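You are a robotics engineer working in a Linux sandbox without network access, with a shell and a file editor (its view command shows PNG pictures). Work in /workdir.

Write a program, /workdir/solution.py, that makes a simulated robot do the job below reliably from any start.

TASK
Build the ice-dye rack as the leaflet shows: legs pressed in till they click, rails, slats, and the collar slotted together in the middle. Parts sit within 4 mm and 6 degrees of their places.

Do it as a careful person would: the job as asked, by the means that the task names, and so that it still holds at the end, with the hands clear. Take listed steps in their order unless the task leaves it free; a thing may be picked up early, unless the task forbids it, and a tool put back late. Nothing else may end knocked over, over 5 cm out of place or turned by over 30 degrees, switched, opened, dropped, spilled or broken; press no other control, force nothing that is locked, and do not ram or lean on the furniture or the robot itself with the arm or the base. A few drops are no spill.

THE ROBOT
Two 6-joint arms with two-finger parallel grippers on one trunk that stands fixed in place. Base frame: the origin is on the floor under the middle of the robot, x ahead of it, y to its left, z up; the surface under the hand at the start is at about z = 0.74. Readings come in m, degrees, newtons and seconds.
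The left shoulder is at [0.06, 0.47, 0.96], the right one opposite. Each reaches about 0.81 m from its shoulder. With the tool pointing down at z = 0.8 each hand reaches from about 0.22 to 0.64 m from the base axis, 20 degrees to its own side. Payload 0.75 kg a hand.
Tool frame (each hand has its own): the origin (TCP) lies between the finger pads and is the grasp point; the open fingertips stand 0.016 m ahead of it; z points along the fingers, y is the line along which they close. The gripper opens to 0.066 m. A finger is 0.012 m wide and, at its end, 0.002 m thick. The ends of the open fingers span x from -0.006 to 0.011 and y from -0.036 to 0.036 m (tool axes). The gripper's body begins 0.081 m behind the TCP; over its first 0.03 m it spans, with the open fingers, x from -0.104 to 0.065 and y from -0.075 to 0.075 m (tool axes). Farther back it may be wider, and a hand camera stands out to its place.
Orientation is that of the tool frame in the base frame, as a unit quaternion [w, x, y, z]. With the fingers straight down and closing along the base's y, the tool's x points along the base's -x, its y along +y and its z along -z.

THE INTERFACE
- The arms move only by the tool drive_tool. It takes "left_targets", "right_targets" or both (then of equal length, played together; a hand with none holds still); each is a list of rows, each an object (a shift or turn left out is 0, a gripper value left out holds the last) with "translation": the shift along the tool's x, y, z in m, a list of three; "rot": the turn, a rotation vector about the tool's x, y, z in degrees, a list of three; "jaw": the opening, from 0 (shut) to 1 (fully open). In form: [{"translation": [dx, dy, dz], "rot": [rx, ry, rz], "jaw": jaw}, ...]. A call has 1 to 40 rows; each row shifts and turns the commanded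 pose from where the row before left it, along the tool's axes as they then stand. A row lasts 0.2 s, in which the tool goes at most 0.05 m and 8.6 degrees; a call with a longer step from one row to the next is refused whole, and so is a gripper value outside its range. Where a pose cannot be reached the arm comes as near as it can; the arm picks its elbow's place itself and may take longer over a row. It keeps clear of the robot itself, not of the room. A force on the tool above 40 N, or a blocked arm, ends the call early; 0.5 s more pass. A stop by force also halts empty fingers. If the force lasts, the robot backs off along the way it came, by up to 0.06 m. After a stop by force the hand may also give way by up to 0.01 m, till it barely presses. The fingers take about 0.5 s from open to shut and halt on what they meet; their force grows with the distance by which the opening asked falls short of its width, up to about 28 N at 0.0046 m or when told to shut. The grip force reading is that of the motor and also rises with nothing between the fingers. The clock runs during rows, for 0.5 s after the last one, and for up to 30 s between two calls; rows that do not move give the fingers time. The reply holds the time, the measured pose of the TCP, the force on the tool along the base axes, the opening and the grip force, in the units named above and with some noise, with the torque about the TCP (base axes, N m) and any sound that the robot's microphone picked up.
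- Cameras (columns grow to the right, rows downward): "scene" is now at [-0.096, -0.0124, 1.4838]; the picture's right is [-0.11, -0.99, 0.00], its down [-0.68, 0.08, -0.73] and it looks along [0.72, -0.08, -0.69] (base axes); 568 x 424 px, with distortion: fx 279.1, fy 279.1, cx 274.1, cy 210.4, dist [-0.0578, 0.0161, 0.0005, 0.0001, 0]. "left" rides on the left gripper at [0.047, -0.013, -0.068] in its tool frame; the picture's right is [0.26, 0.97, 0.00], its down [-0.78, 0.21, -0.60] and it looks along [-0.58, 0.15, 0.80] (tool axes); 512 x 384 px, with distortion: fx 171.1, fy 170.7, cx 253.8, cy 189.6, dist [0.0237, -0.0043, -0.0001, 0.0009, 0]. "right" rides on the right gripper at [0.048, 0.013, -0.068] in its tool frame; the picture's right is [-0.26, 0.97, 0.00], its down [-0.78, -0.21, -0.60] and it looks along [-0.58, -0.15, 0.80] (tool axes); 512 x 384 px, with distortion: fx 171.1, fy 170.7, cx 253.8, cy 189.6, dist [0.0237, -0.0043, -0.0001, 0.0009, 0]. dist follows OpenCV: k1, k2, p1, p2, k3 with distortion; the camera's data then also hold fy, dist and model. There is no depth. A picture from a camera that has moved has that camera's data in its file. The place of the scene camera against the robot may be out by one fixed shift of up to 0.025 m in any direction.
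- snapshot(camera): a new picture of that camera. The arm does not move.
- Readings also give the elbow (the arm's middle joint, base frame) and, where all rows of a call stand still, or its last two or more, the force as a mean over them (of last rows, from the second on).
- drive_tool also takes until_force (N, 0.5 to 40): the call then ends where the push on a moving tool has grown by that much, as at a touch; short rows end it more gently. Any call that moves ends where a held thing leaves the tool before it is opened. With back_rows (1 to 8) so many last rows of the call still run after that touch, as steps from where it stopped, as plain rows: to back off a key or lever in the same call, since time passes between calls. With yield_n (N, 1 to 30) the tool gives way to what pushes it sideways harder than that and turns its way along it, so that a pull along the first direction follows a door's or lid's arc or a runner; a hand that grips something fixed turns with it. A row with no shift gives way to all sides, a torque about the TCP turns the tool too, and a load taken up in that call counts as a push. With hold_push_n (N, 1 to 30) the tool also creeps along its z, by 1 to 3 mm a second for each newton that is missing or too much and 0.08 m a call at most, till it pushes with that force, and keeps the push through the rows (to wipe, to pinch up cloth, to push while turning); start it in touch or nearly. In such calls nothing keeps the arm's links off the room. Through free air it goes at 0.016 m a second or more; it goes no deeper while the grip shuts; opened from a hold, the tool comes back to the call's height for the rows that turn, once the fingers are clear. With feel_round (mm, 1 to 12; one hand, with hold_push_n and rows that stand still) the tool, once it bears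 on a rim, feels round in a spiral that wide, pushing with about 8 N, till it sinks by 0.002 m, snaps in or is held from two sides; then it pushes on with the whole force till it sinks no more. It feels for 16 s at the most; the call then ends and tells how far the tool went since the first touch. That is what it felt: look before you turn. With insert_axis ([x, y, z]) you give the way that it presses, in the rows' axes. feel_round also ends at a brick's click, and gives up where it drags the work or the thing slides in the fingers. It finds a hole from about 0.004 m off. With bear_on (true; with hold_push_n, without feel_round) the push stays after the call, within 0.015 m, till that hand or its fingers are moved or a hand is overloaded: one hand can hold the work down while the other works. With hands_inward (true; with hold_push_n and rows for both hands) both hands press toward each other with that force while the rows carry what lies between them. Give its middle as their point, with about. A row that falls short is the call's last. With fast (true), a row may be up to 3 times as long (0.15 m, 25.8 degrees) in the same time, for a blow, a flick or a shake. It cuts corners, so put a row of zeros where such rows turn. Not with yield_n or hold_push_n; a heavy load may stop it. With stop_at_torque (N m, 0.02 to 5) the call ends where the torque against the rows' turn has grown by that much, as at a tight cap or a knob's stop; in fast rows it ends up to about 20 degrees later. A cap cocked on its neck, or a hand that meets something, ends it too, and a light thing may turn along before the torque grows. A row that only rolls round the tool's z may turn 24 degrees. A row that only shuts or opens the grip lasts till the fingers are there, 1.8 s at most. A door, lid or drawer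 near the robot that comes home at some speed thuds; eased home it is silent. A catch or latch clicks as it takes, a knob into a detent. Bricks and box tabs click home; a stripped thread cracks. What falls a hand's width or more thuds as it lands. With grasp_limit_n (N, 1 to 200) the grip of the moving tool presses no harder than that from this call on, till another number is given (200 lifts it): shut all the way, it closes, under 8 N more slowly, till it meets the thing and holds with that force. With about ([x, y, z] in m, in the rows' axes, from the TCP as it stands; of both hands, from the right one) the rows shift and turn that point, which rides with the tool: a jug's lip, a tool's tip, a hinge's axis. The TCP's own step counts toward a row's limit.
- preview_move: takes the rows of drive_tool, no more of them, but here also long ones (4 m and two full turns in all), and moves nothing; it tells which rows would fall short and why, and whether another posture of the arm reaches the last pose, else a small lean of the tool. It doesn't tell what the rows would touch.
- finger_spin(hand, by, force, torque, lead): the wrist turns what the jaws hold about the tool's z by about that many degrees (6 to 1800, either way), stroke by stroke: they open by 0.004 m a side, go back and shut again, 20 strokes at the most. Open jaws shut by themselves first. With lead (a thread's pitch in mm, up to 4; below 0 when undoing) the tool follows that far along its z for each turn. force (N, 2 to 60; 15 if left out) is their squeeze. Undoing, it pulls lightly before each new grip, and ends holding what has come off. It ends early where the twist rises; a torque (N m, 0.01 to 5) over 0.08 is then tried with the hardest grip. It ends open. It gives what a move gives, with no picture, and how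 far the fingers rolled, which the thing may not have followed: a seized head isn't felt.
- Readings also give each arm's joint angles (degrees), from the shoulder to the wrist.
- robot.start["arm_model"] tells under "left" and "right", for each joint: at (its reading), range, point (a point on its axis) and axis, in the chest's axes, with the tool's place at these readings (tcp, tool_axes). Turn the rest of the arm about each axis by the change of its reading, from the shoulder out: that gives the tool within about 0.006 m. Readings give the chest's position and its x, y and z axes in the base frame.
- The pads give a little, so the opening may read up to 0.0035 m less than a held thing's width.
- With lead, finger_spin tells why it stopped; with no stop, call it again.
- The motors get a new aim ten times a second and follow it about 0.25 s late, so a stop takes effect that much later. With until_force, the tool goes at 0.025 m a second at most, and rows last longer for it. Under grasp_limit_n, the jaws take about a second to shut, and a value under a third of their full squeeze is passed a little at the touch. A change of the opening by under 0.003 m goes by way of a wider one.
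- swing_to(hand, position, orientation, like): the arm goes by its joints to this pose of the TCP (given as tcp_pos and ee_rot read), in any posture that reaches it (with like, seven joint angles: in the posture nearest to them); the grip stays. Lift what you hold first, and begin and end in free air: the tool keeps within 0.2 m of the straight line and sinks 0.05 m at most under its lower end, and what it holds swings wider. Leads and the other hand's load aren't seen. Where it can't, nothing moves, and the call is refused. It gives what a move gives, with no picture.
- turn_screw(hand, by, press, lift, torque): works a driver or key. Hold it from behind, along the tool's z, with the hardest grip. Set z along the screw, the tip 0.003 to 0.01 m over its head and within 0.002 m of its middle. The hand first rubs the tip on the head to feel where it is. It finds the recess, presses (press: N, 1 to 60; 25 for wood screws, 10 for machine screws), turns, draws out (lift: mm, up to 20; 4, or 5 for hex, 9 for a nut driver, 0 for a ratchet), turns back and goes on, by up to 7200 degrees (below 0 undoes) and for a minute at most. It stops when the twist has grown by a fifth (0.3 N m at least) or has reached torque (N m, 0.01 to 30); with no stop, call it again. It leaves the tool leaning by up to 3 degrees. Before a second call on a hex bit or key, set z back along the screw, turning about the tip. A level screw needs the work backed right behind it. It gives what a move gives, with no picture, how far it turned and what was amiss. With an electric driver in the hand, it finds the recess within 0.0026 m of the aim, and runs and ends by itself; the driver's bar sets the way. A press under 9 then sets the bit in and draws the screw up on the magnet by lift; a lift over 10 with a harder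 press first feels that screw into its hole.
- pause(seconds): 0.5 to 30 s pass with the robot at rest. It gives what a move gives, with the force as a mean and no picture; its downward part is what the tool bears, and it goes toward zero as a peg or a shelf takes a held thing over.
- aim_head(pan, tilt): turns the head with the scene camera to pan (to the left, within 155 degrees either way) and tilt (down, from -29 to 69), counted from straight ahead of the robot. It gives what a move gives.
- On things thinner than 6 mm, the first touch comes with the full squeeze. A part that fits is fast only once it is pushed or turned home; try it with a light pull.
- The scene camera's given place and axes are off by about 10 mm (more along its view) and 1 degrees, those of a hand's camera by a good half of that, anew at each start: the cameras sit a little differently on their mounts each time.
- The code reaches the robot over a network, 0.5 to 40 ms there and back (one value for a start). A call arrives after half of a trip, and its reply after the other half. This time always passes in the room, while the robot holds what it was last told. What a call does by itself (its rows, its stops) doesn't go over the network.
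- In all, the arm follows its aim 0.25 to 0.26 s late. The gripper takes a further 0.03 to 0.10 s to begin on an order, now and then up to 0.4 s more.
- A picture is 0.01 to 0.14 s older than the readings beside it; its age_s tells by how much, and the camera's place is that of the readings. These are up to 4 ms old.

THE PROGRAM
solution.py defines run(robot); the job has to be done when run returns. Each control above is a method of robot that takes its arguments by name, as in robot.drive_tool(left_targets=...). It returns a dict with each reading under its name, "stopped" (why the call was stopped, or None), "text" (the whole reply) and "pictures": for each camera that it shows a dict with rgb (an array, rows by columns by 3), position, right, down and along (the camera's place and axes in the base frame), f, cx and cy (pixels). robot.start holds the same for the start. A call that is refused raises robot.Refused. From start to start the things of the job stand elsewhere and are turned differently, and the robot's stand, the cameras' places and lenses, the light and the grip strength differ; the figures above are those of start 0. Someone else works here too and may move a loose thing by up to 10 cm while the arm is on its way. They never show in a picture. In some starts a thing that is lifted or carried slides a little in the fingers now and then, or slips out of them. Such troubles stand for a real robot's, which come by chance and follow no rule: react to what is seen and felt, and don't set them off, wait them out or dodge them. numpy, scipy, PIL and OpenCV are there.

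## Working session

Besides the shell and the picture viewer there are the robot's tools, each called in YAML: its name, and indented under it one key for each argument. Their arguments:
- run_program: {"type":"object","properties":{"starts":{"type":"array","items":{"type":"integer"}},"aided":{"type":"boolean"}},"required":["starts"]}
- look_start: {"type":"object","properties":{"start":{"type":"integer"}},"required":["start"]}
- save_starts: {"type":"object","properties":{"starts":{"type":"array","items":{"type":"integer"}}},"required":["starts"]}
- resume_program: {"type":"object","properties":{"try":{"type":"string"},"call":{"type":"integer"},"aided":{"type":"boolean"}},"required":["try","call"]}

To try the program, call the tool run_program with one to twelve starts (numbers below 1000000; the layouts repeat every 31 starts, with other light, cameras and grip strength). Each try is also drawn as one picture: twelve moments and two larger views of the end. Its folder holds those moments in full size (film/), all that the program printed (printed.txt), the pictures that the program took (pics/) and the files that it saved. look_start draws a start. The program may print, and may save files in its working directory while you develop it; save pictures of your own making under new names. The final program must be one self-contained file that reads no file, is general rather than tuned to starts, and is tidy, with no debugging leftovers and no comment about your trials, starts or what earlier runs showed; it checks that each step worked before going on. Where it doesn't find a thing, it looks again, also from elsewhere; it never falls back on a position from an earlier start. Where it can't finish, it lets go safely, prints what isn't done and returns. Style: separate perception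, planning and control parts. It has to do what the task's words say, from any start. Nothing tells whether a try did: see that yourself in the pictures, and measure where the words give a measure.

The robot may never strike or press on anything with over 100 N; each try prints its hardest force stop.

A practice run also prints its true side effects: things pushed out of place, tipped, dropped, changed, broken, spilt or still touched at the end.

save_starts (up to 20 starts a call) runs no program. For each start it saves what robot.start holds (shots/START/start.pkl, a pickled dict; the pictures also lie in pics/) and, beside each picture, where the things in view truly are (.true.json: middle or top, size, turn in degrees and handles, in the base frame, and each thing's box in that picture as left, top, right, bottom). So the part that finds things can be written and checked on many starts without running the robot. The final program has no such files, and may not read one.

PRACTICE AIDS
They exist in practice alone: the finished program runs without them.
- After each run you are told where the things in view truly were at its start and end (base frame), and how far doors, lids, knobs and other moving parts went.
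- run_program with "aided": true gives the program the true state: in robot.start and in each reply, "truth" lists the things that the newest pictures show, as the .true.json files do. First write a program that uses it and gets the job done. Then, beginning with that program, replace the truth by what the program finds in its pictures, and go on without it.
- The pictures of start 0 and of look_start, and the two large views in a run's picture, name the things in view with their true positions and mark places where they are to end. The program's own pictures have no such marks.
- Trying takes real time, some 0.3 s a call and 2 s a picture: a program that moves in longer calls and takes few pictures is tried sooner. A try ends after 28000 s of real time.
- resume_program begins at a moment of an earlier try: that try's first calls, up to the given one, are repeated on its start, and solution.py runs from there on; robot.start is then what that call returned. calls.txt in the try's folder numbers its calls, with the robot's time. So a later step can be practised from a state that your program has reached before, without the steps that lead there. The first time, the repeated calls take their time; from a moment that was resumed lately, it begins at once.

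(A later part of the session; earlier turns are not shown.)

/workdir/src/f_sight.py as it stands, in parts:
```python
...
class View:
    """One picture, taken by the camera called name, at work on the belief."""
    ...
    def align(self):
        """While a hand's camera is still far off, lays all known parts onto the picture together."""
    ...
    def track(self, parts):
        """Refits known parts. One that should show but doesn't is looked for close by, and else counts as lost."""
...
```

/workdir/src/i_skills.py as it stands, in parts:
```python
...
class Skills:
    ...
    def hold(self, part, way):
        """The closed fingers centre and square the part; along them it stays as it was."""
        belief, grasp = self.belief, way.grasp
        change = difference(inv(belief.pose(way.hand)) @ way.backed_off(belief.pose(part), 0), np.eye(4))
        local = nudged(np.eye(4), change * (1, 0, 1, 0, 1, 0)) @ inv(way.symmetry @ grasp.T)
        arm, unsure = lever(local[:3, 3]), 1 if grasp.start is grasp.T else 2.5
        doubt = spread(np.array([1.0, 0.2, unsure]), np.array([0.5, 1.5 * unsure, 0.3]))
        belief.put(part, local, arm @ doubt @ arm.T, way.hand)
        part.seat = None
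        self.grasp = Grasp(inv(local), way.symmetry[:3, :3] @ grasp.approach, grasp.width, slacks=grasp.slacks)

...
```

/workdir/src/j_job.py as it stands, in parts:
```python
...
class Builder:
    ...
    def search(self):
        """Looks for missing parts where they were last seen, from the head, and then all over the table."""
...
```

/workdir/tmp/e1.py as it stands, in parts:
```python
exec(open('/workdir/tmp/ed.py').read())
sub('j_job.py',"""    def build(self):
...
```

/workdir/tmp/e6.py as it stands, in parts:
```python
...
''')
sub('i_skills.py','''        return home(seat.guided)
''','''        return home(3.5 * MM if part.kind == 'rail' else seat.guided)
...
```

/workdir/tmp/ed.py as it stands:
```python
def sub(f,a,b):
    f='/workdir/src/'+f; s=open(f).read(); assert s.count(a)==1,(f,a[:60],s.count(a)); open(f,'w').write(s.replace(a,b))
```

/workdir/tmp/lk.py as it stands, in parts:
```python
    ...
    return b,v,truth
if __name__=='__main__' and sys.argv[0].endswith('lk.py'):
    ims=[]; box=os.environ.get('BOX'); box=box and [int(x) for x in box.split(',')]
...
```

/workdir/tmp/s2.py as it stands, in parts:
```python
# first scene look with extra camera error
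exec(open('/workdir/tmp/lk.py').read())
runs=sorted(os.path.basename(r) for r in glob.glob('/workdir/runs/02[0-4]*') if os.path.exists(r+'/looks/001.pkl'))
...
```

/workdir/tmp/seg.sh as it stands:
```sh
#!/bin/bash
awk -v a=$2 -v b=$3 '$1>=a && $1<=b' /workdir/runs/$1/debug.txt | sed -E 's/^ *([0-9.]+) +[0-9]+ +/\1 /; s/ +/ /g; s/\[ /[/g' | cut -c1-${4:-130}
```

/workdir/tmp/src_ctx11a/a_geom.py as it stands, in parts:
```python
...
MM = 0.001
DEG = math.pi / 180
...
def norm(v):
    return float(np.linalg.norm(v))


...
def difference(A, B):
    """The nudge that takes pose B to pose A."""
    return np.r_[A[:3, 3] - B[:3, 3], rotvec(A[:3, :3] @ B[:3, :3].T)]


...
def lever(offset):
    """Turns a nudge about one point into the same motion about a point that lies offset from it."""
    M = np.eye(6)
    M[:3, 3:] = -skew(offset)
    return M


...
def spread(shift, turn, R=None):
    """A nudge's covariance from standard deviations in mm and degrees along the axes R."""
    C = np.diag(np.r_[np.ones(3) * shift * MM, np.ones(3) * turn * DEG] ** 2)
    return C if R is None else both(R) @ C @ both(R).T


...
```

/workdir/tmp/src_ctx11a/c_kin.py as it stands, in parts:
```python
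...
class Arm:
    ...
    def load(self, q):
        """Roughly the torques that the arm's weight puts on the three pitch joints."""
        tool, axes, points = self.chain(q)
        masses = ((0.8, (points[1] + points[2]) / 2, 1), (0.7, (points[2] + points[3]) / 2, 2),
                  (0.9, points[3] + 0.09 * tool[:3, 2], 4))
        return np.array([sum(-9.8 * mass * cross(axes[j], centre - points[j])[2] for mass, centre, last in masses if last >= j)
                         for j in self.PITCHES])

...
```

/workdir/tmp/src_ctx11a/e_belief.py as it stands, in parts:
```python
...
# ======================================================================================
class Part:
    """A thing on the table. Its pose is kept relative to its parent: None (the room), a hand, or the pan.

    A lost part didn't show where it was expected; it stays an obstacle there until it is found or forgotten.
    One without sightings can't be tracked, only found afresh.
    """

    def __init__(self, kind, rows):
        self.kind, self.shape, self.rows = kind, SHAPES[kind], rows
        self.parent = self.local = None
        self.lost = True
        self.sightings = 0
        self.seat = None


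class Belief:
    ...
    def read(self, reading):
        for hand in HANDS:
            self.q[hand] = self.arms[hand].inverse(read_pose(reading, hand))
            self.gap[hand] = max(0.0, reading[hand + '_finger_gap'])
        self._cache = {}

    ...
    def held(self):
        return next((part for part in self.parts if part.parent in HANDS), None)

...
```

```bash
cd /workdir && cat > tmp/hl.py <<'E'
# held-leg looks: score, update, true tilt and offset before/after, outcome
import sys,re,glob,pickle,numpy as np,math
rows=[]
for run in sorted(glob.glob('/workdir/runs/0[23]*')):
    try: L=open(run+'/debug.txt').read().split('\n')
    except FileNotFoundError: continue
    if int(run.split('/')[-1][:3])<21: continue
    def truth(n):
        tr=pickle.load(open(f'{run}/looks/{n:03d}.pkl','rb'))[5]
        if tr is None: return None
        tr=tr['things'] if isinstance(tr,dict) else tr
        legs=[t for t in tr if t['name']=='rack leg']
        return max(legs,key=lambda t:t['centre'][2]) if legs else None
    i=0; prev=None
    for i,l in enumerate(L):
        m=re.search(r'> lower (le\d+) .*lean (-?\d+).*seat\(leg (-?105) ',l)
        if not m: continue
        looks=[];out=None
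        for k in L[i+1:i+60]:
            if ' look ' in k: looks.append(k)
            if 'DESCENDED' in k: out='True' in k; break
            if '< lower' in k: break
        if len(looks)<2 or out is None: continue
        a=re.search(m[1]+r':(\S+)/(\S+)( bad| LOST)? d\[(.*?)\] \[(.*?)\]',looks[0])
        n=[int(re.search(r'look (\d+)',k)[1]) for k in looks[:2]]
        t=[truth(x) for x in n]
        if not a or None in t: continue
        first='< lower = False' not in L[i-1]
        rows.append((run[-12:],n[0],first,int(m[2]),float(a[1]),np.linalg.norm(np.array(a[5].split(),float)),t[0]['tilt'],t[1]['tilt'],out))
print(len(rows))
R=[r for r in rows if r[2]]
for lo,hi in ((0,.3),(.3,.45),(.45,.58),(.58,.7),(.7,.8),(.8,1.01)):
    s=[r for r in R if lo<=r[4]<hi]
    if s: print('score %.2f-%.2f n %d upd %.1f tilt before %.1f after %.1f fails %d'%(lo,hi,len(s),np.mean([r[5] for r in s]),np.mean([r[6] for r in s]),np.mean([r[7] for r in s]),sum(not r[8] for r in s)))
for r in R:
    if r[5]>2 or not r[8] or r[6]>2: print(*r[:2],'lean',r[3],'score',r[4],'upd %.1f'%r[5],'tilt',r[6],'->',r[7],r[8])
E
timeout 500 python3 tmp/hl.py
```

```text
204
score 0.00-0.30 n 2 upd 0.0 tilt before 0.5 after 0.0 fails 0
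score 0.30-0.45 n 8 upd 1.1 tilt before 0.6 after 1.2 fails 2
score 0.45-0.58 n 11 upd 1.3 tilt before 0.3 after 1.0 fails 2
score 0.58-0.70 n 34 upd 0.6 tilt before 0.3 after 0.4 fails 2
score 0.70-0.80 n 49 upd 0.3 tilt before 0.2 after 0.2 fails 2
score 0.80-1.01 n 86 upd 0.8 tilt before 0.5 after 0.6 fails 2
/021_start42 22 lean -30 score 0.89 upd 4.7 tilt 0 -> 5 True
/022_start67 23 lean 45 score 0.93 upd 2.1 tilt 2 -> 3 True
/022_start88 42 lean 0 score 0.76 upd 0.3 tilt 0 -> 0 False
/022_start92 17 lean -15 score 0.65 upd 0.1 tilt 0 -> 0 False
/023_start97 17 lean -30 score 0.8 upd 0.9 tilt 1 -> 1 False
/023_start97 24 lean 45 score 0.62 upd 3.4 tilt 1 -> 3 True
/023_start99 18 lean -30 score 0.89 upd 2.0 tilt 2 -> 1 True
024_start139 27 lean 15 score 0.44 upd 4.0 tilt 1 -> 4 False
024_start141 47 lean 15 score 0.59 upd 4.8 tilt 1 -> 5 False
024_start145 25 lean -30 score 0.81 upd 0.7 tilt 0 -> 1 False
024_start146 27 lean 30 score 0.77 upd 0.2 tilt 1 -> 0 False
029_start166 17 lean -15 score 0.56 upd 4.9 tilt 0 -> 5 False
029_start179 36 lean 15 score 0.45 upd 5.4 tilt 0 -> 5 False
031_start199 22 lean 0 score 0.44 upd 4.5 tilt 0 -> 4 False
```

```bash
cd /workdir && sed -n 80,210p src/e_belief.py
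```

```text
        J = self.relative(self.locate(thing), self.locate(origin))[1]
        return J @ self.P @ J.T

    def loosen(self, part, covariance):
        """Adds doubt, given in the room's axes, to a part's pose."""
        turn = both(self.pose(part.parent)[:3, :3])
        self.P[part.rows, part.rows] += turn.T @ covariance @ turn

    def wander(self, part):
        """How far a part may have been jogged, or have slid in the fingers."""
        T = self.pose(part)
        if part.parent in HANDS:
            tool = self.pose(part.parent)
            arm = lever(T[:3, 3] - tool[:3, 3])
            return arm @ spread(np.array([5, 0.2, 5]), np.array([0.6, 7, 0.4]), tool[:3, :3]) @ arm.T
        if part is self.pan:
            return spread(np.array([8, 8, 0.1]), np.array([0.02, 0.02, 3]))
        if part.kind == 'leg':
            return spread(6, np.array([5, 5, 0.1]), T[:3, :3])
        if part.parent is None and apply(T, part.shape.corners)[:, 2].min() < BOARD_TOP + 0.012:
            return spread(np.array([7, 7, 1.5]), np.array([1.2, 1.2, 4]))
        return spread(np.array([8, 5, 3]), np.array([4, 2.5, 4]), T[:3, :3])

    def age(self, hand):
        """The arm's local error is only as well known as the posture is near that of the last picture."""
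        keep = math.exp(-norm(self.q[hand] - self.seen_at.get(hand, self.q[hand])) / (30 * DEG))
        self.seen_at[hand] = self.q[hand]
        rows = np.arange(len(self.P))[self.rows[hand]][Arm.SLACK]
        self.errors[rows] *= keep
        self.P[rows] *= keep
        self.P[:, rows] *= keep
        self.P[rows, rows] += (1 - keep ** 2 + 0.04) * Arm.DOUBT[Arm.SLACK] ** 2
        self._cache = {}

    def put(self, part, T, covariance, parent=None):
        """Starts a part afresh at a pose in its parent's frame."""
        part.parent, part.local = parent, T
        self.P[part.rows] = self.P[:, part.rows] = 0
        self.P[part.rows, part.rows] = covariance
        self._cache = {}

    def forget(self, part):
        self.put(part, None, np.zeros((6, 6)))
        part.lost, part.seat, part.sightings = True, None, 0

    def mislay(self, part):
        """The part isn't where it was taken to be. It has to be found afresh, first near that place."""
        x, y, _ = self.pose(part)[:3, 3]
        self.put(part, flat_pose(x, y, BOARD_TOP, 0), spread(20, 5))
        part.lost, part.seat, part.sightings = True, None, 0

    def drop_doubles(self):
        """Where two entries have come to mean the same part, forgets the less trusted one."""
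        for part in sorted(self.loose(), key=lambda part: part.sightings):
            if any(other is not part and not other.lost and coincide(part.shape, self.pose(part), self.pose(other))
                   for other in self.of_kind(part.kind)):
                self.forget(part)

    def attach(self, part, parent):
        """From now on the part rides with parent."""
        origin = self.locate(parent)
        T, J = self.relative(self.locate(part), origin)
        F = np.eye(len(self.P))
        F[part.rows] = both(origin[0][:3, :3]).T @ J
        self.P = F @ self.P @ F.T
        part.parent, part.local = parent, inv(origin[0]) @ T
        self._cache = {}

    def shift(self, part, T):
        """Moves a part's estimate to T and leaves its covariance."""
        part.local = inv(self.pose(part.parent)) @ T
        self._cache = {}

    def fuse(self, predict, measured, information, pull=np.zeros(6)):
        """Iterated update by a measured pose. predict() gives the expected pose and its Jacobian."""
        total = np.zeros(len(self.P))
        for _ in range(3):
            expected, H = predict()
            cross_covariance = self.P @ H.T
            gain = cross_covariance @ np.linalg.inv(np.eye(6) + information @ H @ cross_covariance)
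            step = gain @ (information @ (difference(measured, expected) + H @ total) + pull) - total
            total += step
            self._correct(step)
            if np.abs(step).max() < 0.003:
                break
        self.P -= gain @ information @ cross_covariance.T
        self.P = (self.P + self.P.T) / 2

    def _correct(self, step):
        self.errors += step[:len(self.errors)]
        for part in self.parts:
            if part.local is not None:
                part.local = nudged(part.local, step[part.rows])
        self._cache = {}

    def pin(self, thing, origin, T, information):
        """Fuses the knowledge that thing lies at T in origin's frame; information is in origin's axes."""
        def predict():
            base = self.locate(origin)
            placed, J = self.relative(self.locate(thing), base)
            return inv(base[0]) @ placed, both(base[0][:3, :3]).T @ J

        self.fuse(predict, T, information)

    def of_kind(self, kind):
        return [part for part in self.parts if part.kind == kind]

    def loose(self, kind=None):
        """The parts that lie about, neither seated nor held."""
        return [part for part in self.parts[2:] if kind in (None, part.kind)
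                and not part.lost and part.seat is None and part.parent not in HANDS]

    def things(self):
        """The pan and every part that may be in the way of a hand."""
        return [part for part in self.parts[1:] if part.local is not None and part.parent not in HANDS]

    def held(self):
        return next((part for part in self.parts if part.parent in HANDS), None)

    def is_fast(self, part):
        return part is self.board or (part.kind == 'leg' and part.seat is not None)

    def can_vanish(self, part):
        """Whether a poor match may mean that the part has gone: not so with what is held, clicked in or built upon."""
        if part is self.pan:
            return not any(rail.seat and not rail.lost for rail in self.of_kind('rail'))
        return part.parent not in HANDS and not self.is_fast(part)

    def missing(self):
        """The kinds of which not all parts are known."""
        return [kind for kind, count in COUNTS.items() if sum(not part.lost for part in self.of_kind(kind)) < count]
```

```bash
cd /workdir && cat > tmp/hl2.py <<'E'
import sys
exec(open('/workdir/tmp/lk.py').read().split("if __name__")[0])
cases=[('021_start42',22),('023_start97',24),('024_start139',27),('024_start141',47),('029_start166',17),('029_start179',36),('031_start199',22),('022_start67',23),('023_start99',18),('022_start88',42),('022_start92',17),('023_start97',17),('024_start145',25),('024_start146',27)]
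for run,n in cases:
    out=[]
    for sd in (None,1.7,1.2,0.8):
        try: b,camera,data,parts,search,truth=load(run,n)
        except Exception as e: out.append(repr(e)[:30]); break
        p=b.held(); before=p.local.copy()
        if sd:
            arm=lever(p.local[:3,3]); b.P[p.rows]=0; b.P[:,p.rows]=0
            b.P[p.rows,p.rows]=arm@spread(np.array([1.9,0.21,1.9]),np.array([0.55,sd,0.33]))@arm.T
        v=View(b,camera,data); v.align(); v.track(parts); m=v.matches.get(p)
        d=difference(p.local,before); out.append('%.2f %+.1fdeg %+.1f %+.1f'%(m.score,d[4]/DEG,d[0]/MM,d[2]/MM))
    print(run,n,' | '.join(out))
E
timeout 500 python3 tmp/hl2.py
```

```text
021_start42 22 0.89 -4.2deg +1.4 -3.6 | 0.89 -3.8deg +1.2 -3.4 | 0.60 -2.1deg +0.3 -2.7 | 0.56 +0.0deg +0.0 +0.0
023_start97 24 0.62 -3.5deg -0.8 -0.5 | 0.62 -3.2deg -0.6 -0.8 | 0.63 -2.9deg -0.3 -1.1 | 0.59 -2.4deg -0.2 -1.3
024_start139 27 0.44 -4.0deg -1.3 -0.1 | 0.57 +0.1deg +0.4 -0.2 | 0.55 +0.2deg +0.3 -0.1 | 0.57 +0.1deg +0.3 -0.1
024_start141 47 0.59 +4.8deg +3.0 -1.2 | 0.58 +4.5deg +3.2 -1.6 | 0.54 +0.0deg +0.0 +0.0 | 0.47 +0.0deg +0.0 +0.0
029_start166 17 0.56 -4.8deg -2.4 -0.3 | 0.51 -2.4deg -1.8 -0.1 | 0.49 -1.7deg -1.9 +0.1 | 0.48 -0.6deg -1.3 +0.2
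029_start179 36 0.45 +5.4deg +2.5 -0.0 | 0.49 +0.0deg +0.0 +0.0 | 0.46 +0.0deg +0.0 +0.0 | 0.44 +0.9deg +0.4 -0.3
031_start199 22 0.44 -4.5deg -1.9 -0.8 | 0.41 +0.0deg +0.0 +0.0 | 0.39 +0.0deg +0.0 +0.0 | 0.40 +0.1deg +0.0 -0.3
022_start67 23 0.93 -1.4deg -0.1 +0.6 | 0.92 -1.2deg -0.1 +0.7 | 0.93 -0.9deg -0.2 +0.7 | 0.93 -0.6deg -0.3 +0.9
023_start99 18 0.88 -1.0deg +1.2 -0.4 | 0.87 -0.9deg +1.2 -0.3 | 0.89 -0.8deg +1.2 -0.4 | 0.87 -0.6deg +1.1 -0.2
022_start88 42 0.75 +0.3deg +0.0 -0.2 | 0.75 +0.3deg +0.0 -0.2 | 0.74 +0.3deg +0.1 -0.2 | 0.74 +0.2deg +0.1 -0.3
022_start92 17 0.66 +0.1deg +0.9 -0.1 | 0.67 +0.0deg +0.9 -0.2 | 0.66 +0.1deg +0.9 -0.1 | 0.65 +0.0deg +0.9 -0.1
023_start97 17 0.79 +0.2deg +0.3 -0.9 | 0.79 +0.2deg +0.3 -0.9 | 0.79 +0.2deg +0.3 -0.9 | 0.79 +0.1deg +0.3 -1.0
024_start145 25 0.81 -0.7deg -0.5 -0.2 | 0.81 -0.6deg -0.5 -0.1 | 0.82 -0.6deg -0.6 +0.0 | 0.82 -0.4deg -0.7 +0.1
024_start146 27 0.77 +0.0deg -0.0 -0.1 | 0.78 +0.1deg +0.0 -0.1 | 0.77 -0.0deg -0.1 -0.1 | 0.77 +0.0deg -0.0 -0.1
```

```bash
cd /workdir && python3 - <<'E'
exec(open('tmp/ed.py').read())
sub('e_belief.py',"np.array([0.6, 7, 0.4]), tool","np.array([0.6, SWIVEL[part.kind], 0.4]), tool")
sub('e_belief.py',"class Part:\n","SWIVEL = collections.defaultdict(lambda: 7.0, leg=2.8)  # degrees by which a held part may turn between the pads\n\n\nclass Part:\n")
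sub('i_skills.py',"np.array([0.5, 1.5 * unsure, 0.3])","np.array([0.5, 0.22 * SWIVEL[part.kind] * unsure, 0.3])")
E
./mk.sh src/z_debug.py; for r in 022_start88 022_start92 023_start97 024_start145 024_start146; do echo == $r; n=$(grep -n "DESCENDED False" runs/$r/debug.txt | head -1 | cut -d: -f1); sed -n "$((n-9)),${n}p" runs/$r/debug.txt | sed -E 's/^ *([0-9.]+) +[0-9]+ +/\1 /; s/ +/ /g; s/\[ /[/g' | cut -c1-110; done
```

```text
== 022_start88
268.4 steer z817.8 err [-1.5 -1. -1.5] [0. 0.1 0. ] F [-1.4 -0.2 2. ]
269.2 steer z816.2 err [-1. -2.3 -2.1] [-0.4 0.4 -0.1] F [-2.4 -2.5 0.6]
269.9 steer z814.1 err [-0.1 -2.6 -1. ] [-0.6 0.1 -0.1] F [-2.1 -3. 1.3]
270.6 steer z813.1 err [-0.2 -2.1 -0.7] [-0.5 0.1 -0.2] F [-3.5 -4.1 1.8]
271.4 steer z812.4 err [1.2 1.2 -0.1] [0.3 -0.3 -0.2] F [1. 1.5 1.8]
272.1 steer z809.2 err [1.3 1.6 3. ] [0.5 -0.4 0.2] F [-1.4 -3. 4.7]
272.9 steer z806.2 err [1.4 1.7 5.9] [0.5 -0.4 0.3] F [-2.6 -2.9 11.8]
273.8 bear 4 moved [0.1 0.1 -0.1] F [-1.9 -2.6 15.4]
274.7 bear 7 moved [-0.1 0.2 -0.2] F [-2.2 -2.1 19.5]
274.7 DESCENDED False h 12.1 beside 3.1 []
== 022_start92
114.1 steer z829.6 err [-1.3 -0.2 -0.8] [0. 0.1 0.1] F [1.2 2. 2.3]
114.8 steer z825.8 err [-0.6 -0.7 -0.2] [-0.1 0.2 0.1] F [-0.6 -0.7 1.5]
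115.5 steer z822.6 err [-0.6 -0.6 -0.9] [-0.1 0.2 -0. ] F [-1.5 -2.1 1.7]
116.2 steer z818.7 err [0.1 0.5 0.9] [0.2 0.2 -0.2] F [0. 1.1 2.3]
117.0 steer z818.6 err [0.1 0.4 0.7] [0.1 0.2 -0.2] F [0. 0.2 1.5]
117.7 steer z815.6 err [1.9 -0.3 1. ] [0.1 -0.3 -0.3] F [1. 1.6 2.2]
118.4 steer z812.6 err [1.9 0.4 2.6] [0.4 -0.6 0.1] F [1.9 3.8 12.5]
119.3 bear 4 moved [0. -0. -0.] F [3.8 6.9 13.4]
120.2 bear 7 moved [-0.1 0. 0. ] F [1.6 1.8 12.7]
120.2 DESCENDED False h 13.0 beside 2.4 []
== 023_start97
195.3 steer z832.6 err [-2.4 -0.7 -2.6] [-0.2 0.2 0. ] F [-2.4 -4. 1.2]
196.3 steer z827.0 err [-1.4 -2.5 -3.9] [-0.6 0.3 0.2] F [-4.7 -8.5 1.3]
197.3 steer z820.0 err [0. 0.1 -0.7] [-0.1 0.1 0.3] F [-1.5 -1.1 1.9]
198.3 steer z817.6 err [0.9 0.3 1. ] [0.1 0.1 -0. ] F [-0.7 -2.5 2.7]
199.7 steer z814.6 err [1. 0.6 1.1] [0.2 0. -0. ] F [-0.8 -1.3 0. ]
201.3 steer z811.6 err [1.3 1.3 2.4] [0.6 -0.1 -0. ] F [0.5 2.5 1.7]
202.4 steer z808.6 err [1.8 1.8 5.2] [0.6 -0.5 0.1] F [-0.6 0. 7.5]
203.9 bear 4 moved [-0.1 0. -0. ] F [-0.1 1. 11.3]
205.2 bear 7 moved [-0.4 -1.4 -0.4] F [-1. -0.3 14.1]
205.2 DESCENDED False h 12.1 beside 1.8 []
== 024_start145
159.7 steer z830.1 err [-0.7 0.6 -0.2] [0.2 -0. 0.2] F [0.4 0.4 1.7]
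160.4 steer z826.9 err [-1.2 -0.5 -1.7] [-0. 0.1 -0.1] F [-2.3 -1.3 1.9]
161.2 steer z822.2 err [-1.9 -1.3 -3. ] [-0.3 0.5 0. ] F [-5. -2.4 1.4]
162.0 steer z818.4 err [-0.6 -0.3 -1. ] [-0.4 0.6 -0.1] F [-6.4 -3.3 2.2]
162.7 steer z814.3 err [2.2 0.4 2.1] [-0.2 -0.3 -0.2] F [-1.3 -1.3 2.1]
163.5 steer z811.3 err [2.9 0.8 3.6] [0.1 -0.6 -0.3] F [0.8 0.2 4.1]
164.2 steer z808.3 err [3.9 1.4 6.3] [0.2 -0.8 0.4] F [-1. 0.1 14.2]
165.2 bear 4 moved [0.1 -0.2 0.1] F [2.8 1.4 15.8]
166.1 bear 7 moved [-1.1 -0.2 -0.6] F [1.5 -1.5 19. ]
166.1 DESCENDED False h 12.2 beside 3.9 []
== 024_start146
197.5 steer z827.6 err [-0.8 -0.1 1. ] [0.1 -0.2 -0.1] F [0.9 1.7 1.5]
198.3 steer z824.6 err [-1.8 -0.3 -1.8] [-0.2 0.2 -0.2] F [-2.1 -3. 1.2]
199.0 steer z819.9 err [-2. -0.5 -0.2] [-0.3 0.2 -0.2] F [-2.4 -4.2 1.2]
199.9 steer z817.1 err [-1.4 -0.2 -1.5] [-0.3 0.3 -0. ] F [-2.5 -2.6 1.2]
200.7 steer z815.7 err [-1.1 0.1 -0.2] [-0.2 0.2 0. ] F [-3.7 -4.8 1. ]
201.4 steer z812.5 err [0.7 1.8 1.4] [0.4 -0.1 0.3] F [-1.3 -0.4 1.8]
202.2 steer z809.5 err [1. 1.6 3.2] [0.5 -0.4 0.2] F [0.6 4.3 10.1]
203.1 bear 4 moved [-0.1 -0.2 -0.1] F [-1. -1.7 13.4]
204.1 bear 7 moved [-0. -0.1 -0.2] F [0.1 -2.3 20.4]
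204.1 DESCENDED False h 11.6 beside 2.2 []
```

```bash
cd /workdir && timeout 550 python3 tmp/mock.py 0.07 3 13 2>&1 | tail -5; rm -rf tmp/src_ctx12a; cp -r src tmp/src_ctx12a; df -h /workdir | tail -1; du -sh runs
```

```text
3 The rack is built.
   sim 730 s, cpu 13 s
13 The rack is built.
   sim 772 s, cpu 99 s
/dev/vda        252G  9.7G   72G  12% /
7.8G	runs
```

run_program:
  starts: [237,239,242,243,245,247,225,231,233,142]
  aided: true

```text
start 237: the program ran to its end; ended at 779 s after 665 calls; force stops 0; side effects: none; picture: runs/034_start237/film.png
truly, at the start (base frame, m): drip pan middle [0.436, -0.068, 0.761], turned -2.0 degrees; notched rail middle [0.317, 0.24, 0.76], turned -90.0 degrees; notched rail middle [0.372, 0.24, 0.76], turned -90.0 degrees; rack slat middle [0.507, 0.335, 0.761], turned -90.0 degrees; rack slat middle [0.507, 0.29, 0.761], turned -90.0 degrees; rack slat middle [0.579, 0.239, 0.76], turned -98.0 degrees; rack slat middle [0.507, 0.2, 0.761], turned -90.0 degrees; rack slat middle [0.507, 0.155, 0.761], turned -90.0 degrees; long collar wall middle [0.422, -0.378, 0.769], turned -178.0 degrees; short collar wall middle [0.441, -0.193, 0.769], turned 3.0 degrees; long collar wall middle [0.444, -0.341, 0.769], turned -179.0 degrees; short collar wall middle [0.424, -0.469, 0.765], turned 153.0 degrees; rack leg middle [0.297, -0.287, 0.781], turned -98.0 degrees; rack leg middle [0.431, -0.244, 0.781], turned -179.0 degrees; rack leg middle [0.534, -0.4, 0.781], turned -90.0 degrees; rack leg middle [0.663, -0.36, 0.749], turned -92.0 degrees
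truly, at the end (base frame, m): drip pan middle [0.437, -0.067, 0.761], turned -2.0 degrees; notched rail middle [0.436, -0.134, 0.821], turned 178.0 degrees; notched rail middle [0.44, 0.0, 0.821], turned 178.0 degrees; rack slat middle [0.509, -0.071, 0.83], turned 178.0 degrees; rack slat middle [0.474, -0.071, 0.83], turned 178.0 degrees; rack slat middle [0.438, -0.065, 0.83], turned 178.0 degrees; rack slat middle [0.366, -0.066, 0.83], turned 178.0 degrees; rack slat middle [0.402, -0.065, 0.83], turned 178.0 degrees; long collar wall middle [0.436, -0.113, 0.856], turned 178.0 degrees; short collar wall middle [0.503, -0.069, 0.856], turned -92.0 degrees; long collar wall middle [0.439, -0.021, 0.856], turned -2.0 degrees; short collar wall middle [0.372, -0.064, 0.856], turned -92.0 degrees; rack leg middle [0.334, 0.005, 0.791], turned -91.0 degrees; rack leg middle [0.33, -0.131, 0.791], turned -31.0 degrees; rack leg middle [0.54, -0.139, 0.791], turned -58.0 degrees; tie-dyed t-shirt middle [0.627, 0.497, 0.772], its own corners (two of the hem, then the upper outer ends) [[0.623, 0.576, 0.741], [0.631, 0.504, 0.741], [0.529, 0.448, 0.741], [0.704, 0.552, 0.741]], the middle of its top edge [0.604, 0.413, 0.745], 21% lying open
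The rack is built.

start 239: the program ran to its end; ended at 701 s after 611 calls; force stops 0; side effects: none; picture: runs/034_start239/film.png
truly, at the start (base frame, m): drip pan middle [0.527, 0.015, 0.761], turned -90.0 degrees; notched rail middle [0.33, 0.252, 0.76], turned -100.0 degrees; notched rail middle [0.424, 0.388, 0.76], turned -93.0 degrees; rack slat middle [0.557, 0.385, 0.761], turned -90.0 degrees; rack slat middle [0.557, 0.34, 0.761], turned -90.0 degrees; rack slat middle [0.557, 0.295, 0.761], turned -90.0 degrees; rack slat middle [0.384, 0.324, 0.755], turned -1.0 degrees; rack slat middle [0.557, 0.205, 0.761], turned -90.0 degrees; long collar wall middle [0.377, -0.26, 0.769], turned -90.0 degrees; short collar wall middle [0.567, -0.29, 0.769], turned 180.0 degrees; long collar wall middle [0.351, -0.044, 0.769], turned -60.0 degrees; short collar wall middle [0.457, -0.268, 0.769], turned 102.0 degrees; rack leg middle [0.658, -0.154, 0.781], turned -156.0 degrees; rack leg middle [0.628, -0.257, 0.781], turned 114.0 degrees; rack leg middle [0.588, -0.382, 0.781], turned -75.0 degrees; rack leg middle [0.404, -0.376, 0.781], turned 100.0 degrees
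truly, at the end (base frame, m): drip pan middle [0.437, 0.003, 0.761], turned -90.0 degrees; notched rail middle [0.506, 0.002, 0.821], turned 90.0 degrees; notched rail middle [0.37, 0.002, 0.821], turned -90.0 degrees; rack slat middle [0.437, 0.038, 0.83], turned 90.0 degrees; rack slat middle [0.438, 0.074, 0.83], turned -90.0 degrees; rack slat middle [0.437, 0.002, 0.83], turned -90.0 degrees; rack slat middle [0.437, -0.07, 0.83], turned -90.0 degrees; rack slat middle [0.438, -0.034, 0.83], turned -90.0 degrees; long collar wall middle [0.483, 0.002, 0.856], turned -91.0 degrees; short collar wall middle [0.436, -0.063, 0.856], turned 179.0 degrees; long collar wall middle [0.391, 0.003, 0.856], turned -91.0 degrees; short collar wall middle [0.438, 0.069, 0.856], turned 180.0 degrees; rack leg middle [0.504, -0.103, 0.791], turned 173.0 degrees; rack leg middle [0.368, -0.102, 0.791], turned 39.0 degrees; rack leg middle [0.37, 0.108, 0.791], turned -75.0 degrees; rack leg middle [0.506, 0.107, 0.791], turned -4.0 degrees
The rack is built.

start 242: the program ran to its end; ended at 793 s after 680 calls; force stops 0; side effects: none; picture: runs/034_start242/film.png
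truly, at the start (base frame, m): drip pan middle [0.478, -0.085, 0.761], turned -90.0 degrees; notched rail middle [0.31, 0.112, 0.76], turned -82.0 degrees; notched rail middle [0.372, 0.19, 0.76], turned -90.0 degrees; rack slat middle [0.507, 0.285, 0.761], turned -90.0 degrees; rack slat middle [0.507, 0.24, 0.761], turned -90.0 degrees; rack slat middle [0.507, 0.195, 0.761], turned -90.0 degrees; rack slat middle [0.507, 0.15, 0.761], turned -90.0 degrees; rack slat middle [0.507, 0.105, 0.761], turned -90.0 degrees; long collar wall middle [0.439, -0.411, 0.769], turned 1.0 degrees; short collar wall middle [0.283, -0.189, 0.769], turned 93.0 degrees; long collar wall middle [0.285, -0.449, 0.769], turned 84.0 degrees; short collar wall middle [0.641, -0.374, 0.767], turned 173.0 degrees; rack leg middle [0.595, -0.276, 0.781], turned 105.0 degrees; rack leg middle [0.494, -0.529, 0.749], turned -177.0 degrees; rack leg middle [0.434, -0.311, 0.781], turned 87.0 degrees; rack leg middle [0.324, -0.325, 0.781], turned 164.0 degrees
truly, at the end (base frame, m): drip pan middle [0.475, -0.087, 0.761], turned -89.0 degrees; notched rail middle [0.542, -0.086, 0.821], turned -89.0 degrees; notched rail middle [0.406, -0.088, 0.821], turned 91.0 degrees; rack slat middle [0.473, -0.015, 0.83], turned 91.0 degrees; rack slat middle [0.475, -0.051, 0.83], turned -89.0 degrees; rack slat middle [0.475, -0.087, 0.83], turned 91.0 degrees; rack slat middle [0.477, -0.159, 0.83], turned 91.0 degrees; rack slat middle [0.477, -0.123, 0.83], turned 91.0 degrees; long collar wall middle [0.522, -0.086, 0.856], turned -90.0 degrees; short collar wall middle [0.477, -0.152, 0.856], turned 1.0 degrees; long collar wall middle [0.43, -0.087, 0.856], turned -90.0 degrees; short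 collar wall middle [0.476, -0.02, 0.856], turned -179.0 degrees; rack leg middle [0.406, 0.017, 0.791], turned 151.0 degrees; rack leg middle [0.542, 0.019, 0.791], turned -88.0 degrees; rack leg middle [0.544, -0.191, 0.791], turned 43.0 degrees; rack leg middle [0.408, -0.193, 0.791], turned -180.0 degrees
The rack is built.

start 243: the program ran to its end; ended at 753 s after 682 calls; force stops 0; side effects: none; picture: runs/034_start243/film.png
truly, at the start (base frame, m): drip pan middle [0.477, -0.035, 0.761], turned -90.0 degrees; notched rail middle [0.323, 0.213, 0.76], turned -98.0 degrees; notched rail middle [0.257, 0.132, 0.751], turned -91.0 degrees; rack slat middle [0.444, 0.393, 0.753], turned 147.0 degrees; rack slat middle [0.508, 0.29, 0.761], turned -90.0 degrees; rack slat middle [0.508, 0.245, 0.761], turned -90.0 degrees; rack slat middle [0.508, 0.2, 0.761], turned -90.0 degrees; rack slat middle [0.507, 0.155, 0.761], turned -90.0 degrees; long collar wall middle [0.325, -0.367, 0.769], turned -76.0 degrees; short collar wall middle [0.52, -0.266, 0.769], turned 85.0 degrees; long collar wall middle [0.287, -0.144, 0.769], turned 104.0 degrees; short collar wall middle [0.658, -0.369, 0.745], turned -91.0 degrees; rack leg middle [0.404, -0.373, 0.781], turned 12.0 degrees; rack leg middle [0.344, 0.008, 0.781], turned 13.0 degrees; rack leg middle [0.617, -0.234, 0.781], turned -67.0 degrees; rack leg middle [0.354, -0.098, 0.781], turned -23.0 degrees
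truly, at the end (base frame, m): drip pan middle [0.382, -0.024, 0.761], turned -91.0 degrees; notched rail middle [0.45, -0.026, 0.821], turned 89.0 degrees; notched rail middle [0.314, -0.023, 0.821], turned -91.0 degrees; rack slat middle [0.381, -0.097, 0.83], turned 89.0 degrees; rack slat middle [0.385, 0.011, 0.83], turned -91.0 degrees; rack slat middle [0.383, -0.025, 0.83], turned -91.0 degrees; rack slat middle [0.384, 0.048, 0.83], turned -91.0 degrees; rack slat middle [0.383, -0.061, 0.83], turned -91.0 degrees; long collar wall middle [0.336, -0.024, 0.856], turned 89.0 degrees; short collar wall middle [0.384, 0.041, 0.856], turned -2.0 degrees; long collar wall middle [0.428, -0.027, 0.856], turned 89.0 degrees; short collar wall middle [0.381, -0.092, 0.856], turned -2.0 degrees; rack leg middle [0.312, -0.128, 0.791], turned 41.0 degrees; rack leg middle [0.448, -0.131, 0.791], turned -19.0 degrees; rack leg middle [0.453, 0.079, 0.791], turned 5.0 degrees; rack leg middle [0.317, 0.082, 0.791], turned 66.0 degrees
The rack is built.

start 245: the program ran to its end; ended at 721 s after 651 calls; force stops 0; side effects: none; picture: runs/034_start245/film.png
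truly, at the start (base frame, m): drip pan middle [0.477, 0.015, 0.761], turned -90.0 degrees; notched rail middle [0.326, 0.332, 0.76], turned 90.0 degrees; notched rail middle [0.372, 0.29, 0.76], turned -90.0 degrees; rack slat middle [0.507, 0.385, 0.761], turned -90.0 degrees; rack slat middle [0.507, 0.34, 0.761], turned -90.0 degrees; rack slat middle [0.507, 0.295, 0.761], turned -90.0 degrees; rack slat middle [0.493, 0.253, 0.761], turned -88.0 degrees; rack slat middle [0.512, 0.194, 0.759], turned 102.0 degrees; long collar wall middle [0.337, -0.372, 0.769], turned -102.0 degrees; short collar wall middle [0.495, -0.317, 0.769], turned -149.0 degrees; long collar wall middle [0.443, -0.185, 0.769], turned -10.0 degrees; short collar wall middle [0.664, -0.284, 0.745], turned -83.0 degrees; rack leg middle [0.451, -0.442, 0.772], turned 169.0 degrees; rack leg middle [0.335, -0.244, 0.781], turned 59.0 degrees; rack leg middle [0.616, -0.015, 0.781], turned -105.0 degrees; rack leg middle [0.307, -0.075, 0.781], turned -151.0 degrees
truly, at the end (base frame, m): drip pan middle [0.384, 0.0, 0.761], turned -90.0 degrees; notched rail middle [0.452, 0.0, 0.821], turned -90.0 degrees; notched rail middle [0.316, 0.0, 0.821], turned -90.0 degrees; rack slat middle [0.383, -0.073, 0.83], turned 90.0 degrees; rack slat middle [0.384, -0.037, 0.83], turned 90.0 degrees; rack slat middle [0.385, 0.035, 0.83], turned -90.0 degrees; rack slat middle [0.386, 0.071, 0.83], turned -90.0 degrees; rack slat middle [0.384, -0.001, 0.83], turned 90.0 degrees; long collar wall middle [0.429, -0.001, 0.856], turned 90.0 degrees; short collar wall middle [0.384, 0.066, 0.856], turned 0.0 degrees; long collar wall middle [0.337, 0.0, 0.856], turned 90.0 degrees; short collar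 wall middle [0.384, -0.067, 0.856], turned -1.0 degrees; rack leg middle [0.452, 0.105, 0.791], turned 19.0 degrees; rack leg middle [0.315, -0.105, 0.791], turned 74.0 degrees; rack leg middle [0.451, -0.105, 0.791], turned -30.0 degrees; rack leg middle [0.316, 0.105, 0.791], turned 74.0 degrees
The rack is built.

start 247: the program ran to its end; ended at 1215 s after 1093 calls; force stops 0; side effects: none; picture: runs/034_start247/film.png
truly, at the start (base frame, m): drip pan middle [0.477, -0.035, 0.761], turned -90.0 degrees; notched rail middle [0.299, 0.143, 0.76], turned -78.0 degrees; notched rail middle [0.372, 0.24, 0.76], turned -90.0 degrees; rack slat middle [0.507, 0.335, 0.761], turned -90.0 degrees; rack slat middle [0.507, 0.29, 0.761], turned -90.0 degrees; rack slat middle [0.507, 0.245, 0.761], turned -90.0 degrees; rack slat middle [0.507, 0.2, 0.761], turned -90.0 degrees; rack slat middle [0.484, 0.145, 0.761], turned 94.0 degrees; long collar wall middle [0.295, -0.355, 0.769], turned -103.0 degrees; short collar wall middle [0.517, -0.34, 0.769], turned -180.0 degrees; long collar wall middle [0.388, -0.393, 0.769], turned 102.0 degrees; short collar wall middle [0.517, -0.4, 0.769], turned -180.0 degrees; rack leg middle [0.475, -0.438, 0.781], turned -46.0 degrees; rack leg middle [0.633, -0.286, 0.772], turned -154.0 degrees; rack leg middle [0.331, -0.234, 0.781], turned -172.0 degrees; rack leg middle [0.657, -0.323, 0.749], turned -87.0 degrees
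truly, at the end (base frame, m): drip pan middle [0.381, -0.035, 0.761], turned -90.0 degrees; notched rail middle [0.449, -0.035, 0.821], turned 90.0 degrees; notched rail middle [0.314, -0.036, 0.821], turned -90.0 degrees; rack slat middle [0.382, -0.071, 0.83], turned 91.0 degrees; rack slat middle [0.382, -0.036, 0.83], turned 91.0 degrees; rack slat middle [0.383, 0.036, 0.83], turned 90.0 degrees; rack slat middle [0.382, 0.001, 0.83], turned -89.0 degrees; rack slat middle [0.383, -0.107, 0.83], turned -89.0 degrees; long collar wall middle [0.334, -0.035, 0.856], turned -90.0 degrees; short collar wall middle [0.381, -0.101, 0.856], turned 180.0 degrees; long collar wall middle [0.426, -0.035, 0.856], turned 90.0 degrees; short collar wall middle [0.379, 0.031, 0.856], turned 0.0 degrees; rack leg middle [0.313, 0.07, 0.791], turned -46.0 degrees; rack leg middle [0.449, 0.07, 0.791], turned -138.0 degrees; rack leg middle [0.313, -0.14, 0.791], turned -156.0 degrees; rack leg middle [0.449, -0.14, 0.791], turned -80.0 degrees
The rack is built.

start 225: the program ran to its end; ended at 1399 s after 1272 calls; force stops 0; side effects: none; picture: runs/034_start225/film.png
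truly, at the start (base frame, m): drip pan middle [0.478, -0.035, 0.761], turned -90.0 degrees; notched rail middle [0.341, 0.303, 0.76], turned -95.0 degrees; notched rail middle [0.303, -0.029, 0.76], turned 76.0 degrees; rack slat middle [0.573, 0.345, 0.761], turned 91.0 degrees; rack slat middle [0.507, 0.29, 0.761], turned -90.0 degrees; rack slat middle [0.507, 0.245, 0.761], turned -90.0 degrees; rack slat middle [0.507, 0.2, 0.761], turned -90.0 degrees; rack slat middle [0.361, 0.151, 0.758], turned 83.0 degrees; long collar wall middle [0.265, -0.292, 0.76], turned -88.0 degrees; short collar wall middle [0.652, -0.278, 0.766], turned -167.0 degrees; long collar wall middle [0.379, -0.295, 0.769], turned -67.0 degrees; short collar wall middle [0.45, -0.462, 0.767], turned 69.0 degrees; rack leg middle [0.299, -0.398, 0.781], turned 160.0 degrees; rack leg middle [0.61, -0.215, 0.781], turned -160.0 degrees; rack leg middle [0.611, -0.391, 0.781], turned -116.0 degrees; rack leg middle [0.5, -0.481, 0.749], turned 0.0 degrees
truly, at the end (base frame, m): drip pan middle [0.385, -0.023, 0.761], turned -92.0 degrees; notched rail middle [0.318, -0.022, 0.821], turned 88.0 degrees; notched rail middle [0.454, -0.026, 0.821], turned 88.0 degrees; rack slat middle [0.385, -0.06, 0.83], turned 88.0 degrees; rack slat middle [0.386, -0.024, 0.83], turned 88.0 degrees; rack slat middle [0.388, 0.048, 0.83], turned -92.0 degrees; rack slat middle [0.384, -0.096, 0.83], turned -92.0 degrees; rack slat middle [0.388, 0.012, 0.83], turned 88.0 degrees; long collar wall middle [0.339, -0.022, 0.856], turned 89.0 degrees; short collar wall middle [0.383, -0.09, 0.856], turned 178.0 degrees; long collar wall middle [0.431, -0.025, 0.856], turned -91.0 degrees; short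 collar wall middle [0.387, 0.042, 0.856], turned 178.0 degrees; rack leg middle [0.314, -0.126, 0.791], turned -172.0 degrees; rack leg middle [0.456, 0.08, 0.791], turned -162.0 degrees; rack leg middle [0.321, 0.084, 0.791], turned -73.0 degrees; rack leg middle [0.45, -0.13, 0.791], turned -139.0 degrees
The rack is built.

start 231: the program ran to its end; ended at 657 s after 590 calls; force stops 0; side effects: none; picture: runs/034_start231/film.png
truly, at the start (base frame, m): drip pan middle [0.408, -0.061, 0.761], turned 167.0 degrees; notched rail middle [0.303, 0.337, 0.76], turned -105.0 degrees; notched rail middle [0.372, 0.24, 0.76], turned -90.0 degrees; rack slat middle [0.507, 0.335, 0.761], turned -90.0 degrees; rack slat middle [0.521, 0.288, 0.761], turned -82.0 degrees; rack slat middle [0.507, 0.245, 0.761], turned -90.0 degrees; rack slat middle [0.507, 0.2, 0.761], turned -90.0 degrees; rack slat middle [0.49, 0.144, 0.758], turned 109.0 degrees; long collar wall middle [0.434, -0.468, 0.767], turned 126.0 degrees; short collar wall middle [0.429, -0.33, 0.769], turned 0.0 degrees; long collar wall middle [0.482, -0.365, 0.769], turned 0.0 degrees; short collar wall middle [0.596, -0.19, 0.769], turned -84.0 degrees; rack leg middle [0.538, -0.426, 0.781], turned 121.0 degrees; rack leg middle [0.3, -0.247, 0.781], turned -5.0 degrees; rack leg middle [0.582, -0.329, 0.781], turned -134.0 degrees; rack leg middle [0.387, -0.258, 0.781], turned -81.0 degrees
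truly, at the end (base frame, m): drip pan middle [0.408, -0.061, 0.761], turned 167.0 degrees; notched rail middle [0.393, -0.128, 0.821], turned 167.0 degrees; notched rail middle [0.424, 0.005, 0.821], turned -13.0 degrees; rack slat middle [0.444, -0.069, 0.83], turned 167.0 degrees; rack slat middle [0.338, -0.045, 0.83], turned 167.0 degrees; rack slat middle [0.374, -0.053, 0.83], turned 167.0 degrees; rack slat middle [0.479, -0.077, 0.83], turned 167.0 degrees; rack slat middle [0.409, -0.061, 0.83], turned -13.0 degrees; long collar wall middle [0.417, -0.016, 0.856], turned -13.0 degrees; short collar wall middle [0.343, -0.048, 0.856], turned 77.0 degrees; long collar wall middle [0.397, -0.106, 0.856], turned -13.0 degrees; short collar wall middle [0.471, -0.076, 0.856], turned -103.0 degrees; rack leg middle [0.495, -0.151, 0.791], turned 142.0 degrees; rack leg middle [0.291, -0.104, 0.791], turned 12.0 degrees; rack leg middle [0.321, 0.028, 0.791], turned -103.0 degrees; rack leg middle [0.525, -0.018, 0.791], turned -123.0 degrees
The rack is built.

start 233: the program ran to its end; ended at 662 s after 607 calls; force stops 0; side effects: none; picture: runs/034_start233/film.png
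truly, at the start (base frame, m): drip pan middle [0.527, 0.015, 0.761], turned -90.0 degrees; notched rail middle [0.367, 0.29, 0.76], turned -90.0 degrees; notched rail middle [0.427, 0.374, 0.76], turned -89.0 degrees; rack slat middle [0.642, 0.415, 0.755], turned -90.0 degrees; rack slat middle [0.557, 0.34, 0.761], turned -90.0 degrees; rack slat middle [0.557, 0.295, 0.761], turned -90.0 degrees; rack slat middle [0.308, 0.348, 0.746], turned 3.0 degrees; rack slat middle [0.557, 0.205, 0.761], turned -90.0 degrees; long collar wall middle [0.362, -0.09, 0.769], turned 73.0 degrees; short collar wall middle [0.548, -0.357, 0.769], turned -101.0 degrees; long collar wall middle [0.384, -0.349, 0.769], turned -89.0 degrees; short collar wall middle [0.654, -0.352, 0.769], turned 3.0 degrees; rack leg middle [0.694, -0.278, 0.772], turned 114.0 degrees; rack leg middle [0.582, -0.171, 0.781], turned 42.0 degrees; rack leg middle [0.332, -0.23, 0.781], turned 61.0 degrees; rack leg middle [0.504, -0.38, 0.781], turned -98.0 degrees
truly, at the end (base frame, m): drip pan middle [0.433, 0.009, 0.761], turned -92.0 degrees; notched rail middle [0.502, 0.008, 0.821], turned -92.0 degrees; notched rail middle [0.366, 0.012, 0.821], turned -92.0 degrees; rack slat middle [0.433, 0.046, 0.83], turned -91.0 degrees; rack slat middle [0.434, 0.01, 0.83], turned -91.0 degrees; rack slat middle [0.431, -0.026, 0.83], turned -92.0 degrees; rack slat middle [0.435, 0.082, 0.83], turned -91.0 degrees; rack slat middle [0.432, -0.062, 0.83], turned -91.0 degrees; long collar wall middle [0.48, 0.008, 0.856], turned -92.0 degrees; short collar wall middle [0.436, 0.075, 0.856], turned -2.0 degrees; long collar wall middle [0.388, 0.011, 0.856], turned -92.0 degrees; short collar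 wall middle [0.431, -0.057, 0.856], turned -1.0 degrees; rack leg middle [0.499, -0.098, 0.791], turned 173.0 degrees; rack leg middle [0.368, 0.116, 0.791], turned 42.0 degrees; rack leg middle [0.504, 0.112, 0.791], turned -110.0 degrees; rack leg middle [0.363, -0.094, 0.791], turned -69.0 degrees
The rack is built.

start 142: the program ran to its end; ended at 765 s after 687 calls; force stops 0; side effects: none; picture: runs/034_start142/film.png
truly, at the start (base frame, m): drip pan middle [0.577, -0.085, 0.761], turned -90.0 degrees; notched rail middle [0.405, 0.218, 0.76], turned -105.0 degrees; notched rail middle [0.472, 0.19, 0.76], turned -90.0 degrees; rack slat middle [0.607, 0.285, 0.761], turned -90.0 degrees; rack slat middle [0.607, 0.24, 0.761], turned -90.0 degrees; rack slat middle [0.607, 0.195, 0.761], turned -90.0 degrees; rack slat middle [0.607, 0.15, 0.761], turned -90.0 degrees; rack slat middle [0.607, 0.105, 0.761], turned -90.0 degrees; long collar wall middle [0.502, -0.504, 0.76], turned -180.0 degrees; short collar wall middle [0.617, -0.39, 0.769], turned -180.0 degrees; long collar wall middle [0.467, -0.255, 0.769], turned -174.0 degrees; short collar wall middle [0.481, -0.391, 0.769], turned -90.0 degrees; rack leg middle [0.428, -0.06, 0.781], turned -130.0 degrees; rack leg middle [0.604, -0.428, 0.781], turned -1.0 degrees; rack leg middle [0.523, -0.459, 0.781], turned 140.0 degrees; rack leg middle [0.387, -0.395, 0.781], turned 102.0 degrees
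truly, at the end (base frame, m): drip pan middle [0.484, -0.088, 0.761], turned -91.0 degrees; notched rail middle [0.552, -0.089, 0.821], turned -91.0 degrees; notched rail middle [0.417, -0.087, 0.821], turned -91.0 degrees; rack slat middle [0.486, -0.016, 0.83], turned -91.0 degrees; rack slat middle [0.486, -0.052, 0.83], turned -91.0 degrees; rack slat middle [0.483, -0.088, 0.83], turned 89.0 degrees; rack slat middle [0.484, -0.124, 0.83], turned 90.0 degrees; rack slat middle [0.484, -0.16, 0.83], turned 90.0 degrees; long collar wall middle [0.438, -0.087, 0.856], turned -90.0 degrees; short collar wall middle [0.484, -0.154, 0.856], turned 179.0 degrees; long collar wall middle [0.53, -0.09, 0.856], turned 90.0 degrees; short collar wall middle [0.484, -0.022, 0.856], turned -1.0 degrees; rack leg middle [0.554, 0.016, 0.791], turned 125.0 degrees; rack leg middle [0.55, -0.194, 0.791], turned -122.0 degrees; rack leg middle [0.418, 0.018, 0.791], turned -116.0 degrees; rack leg middle [0.414, -0.192, 0.791], turned 116.0 degrees
The rack is built.
```

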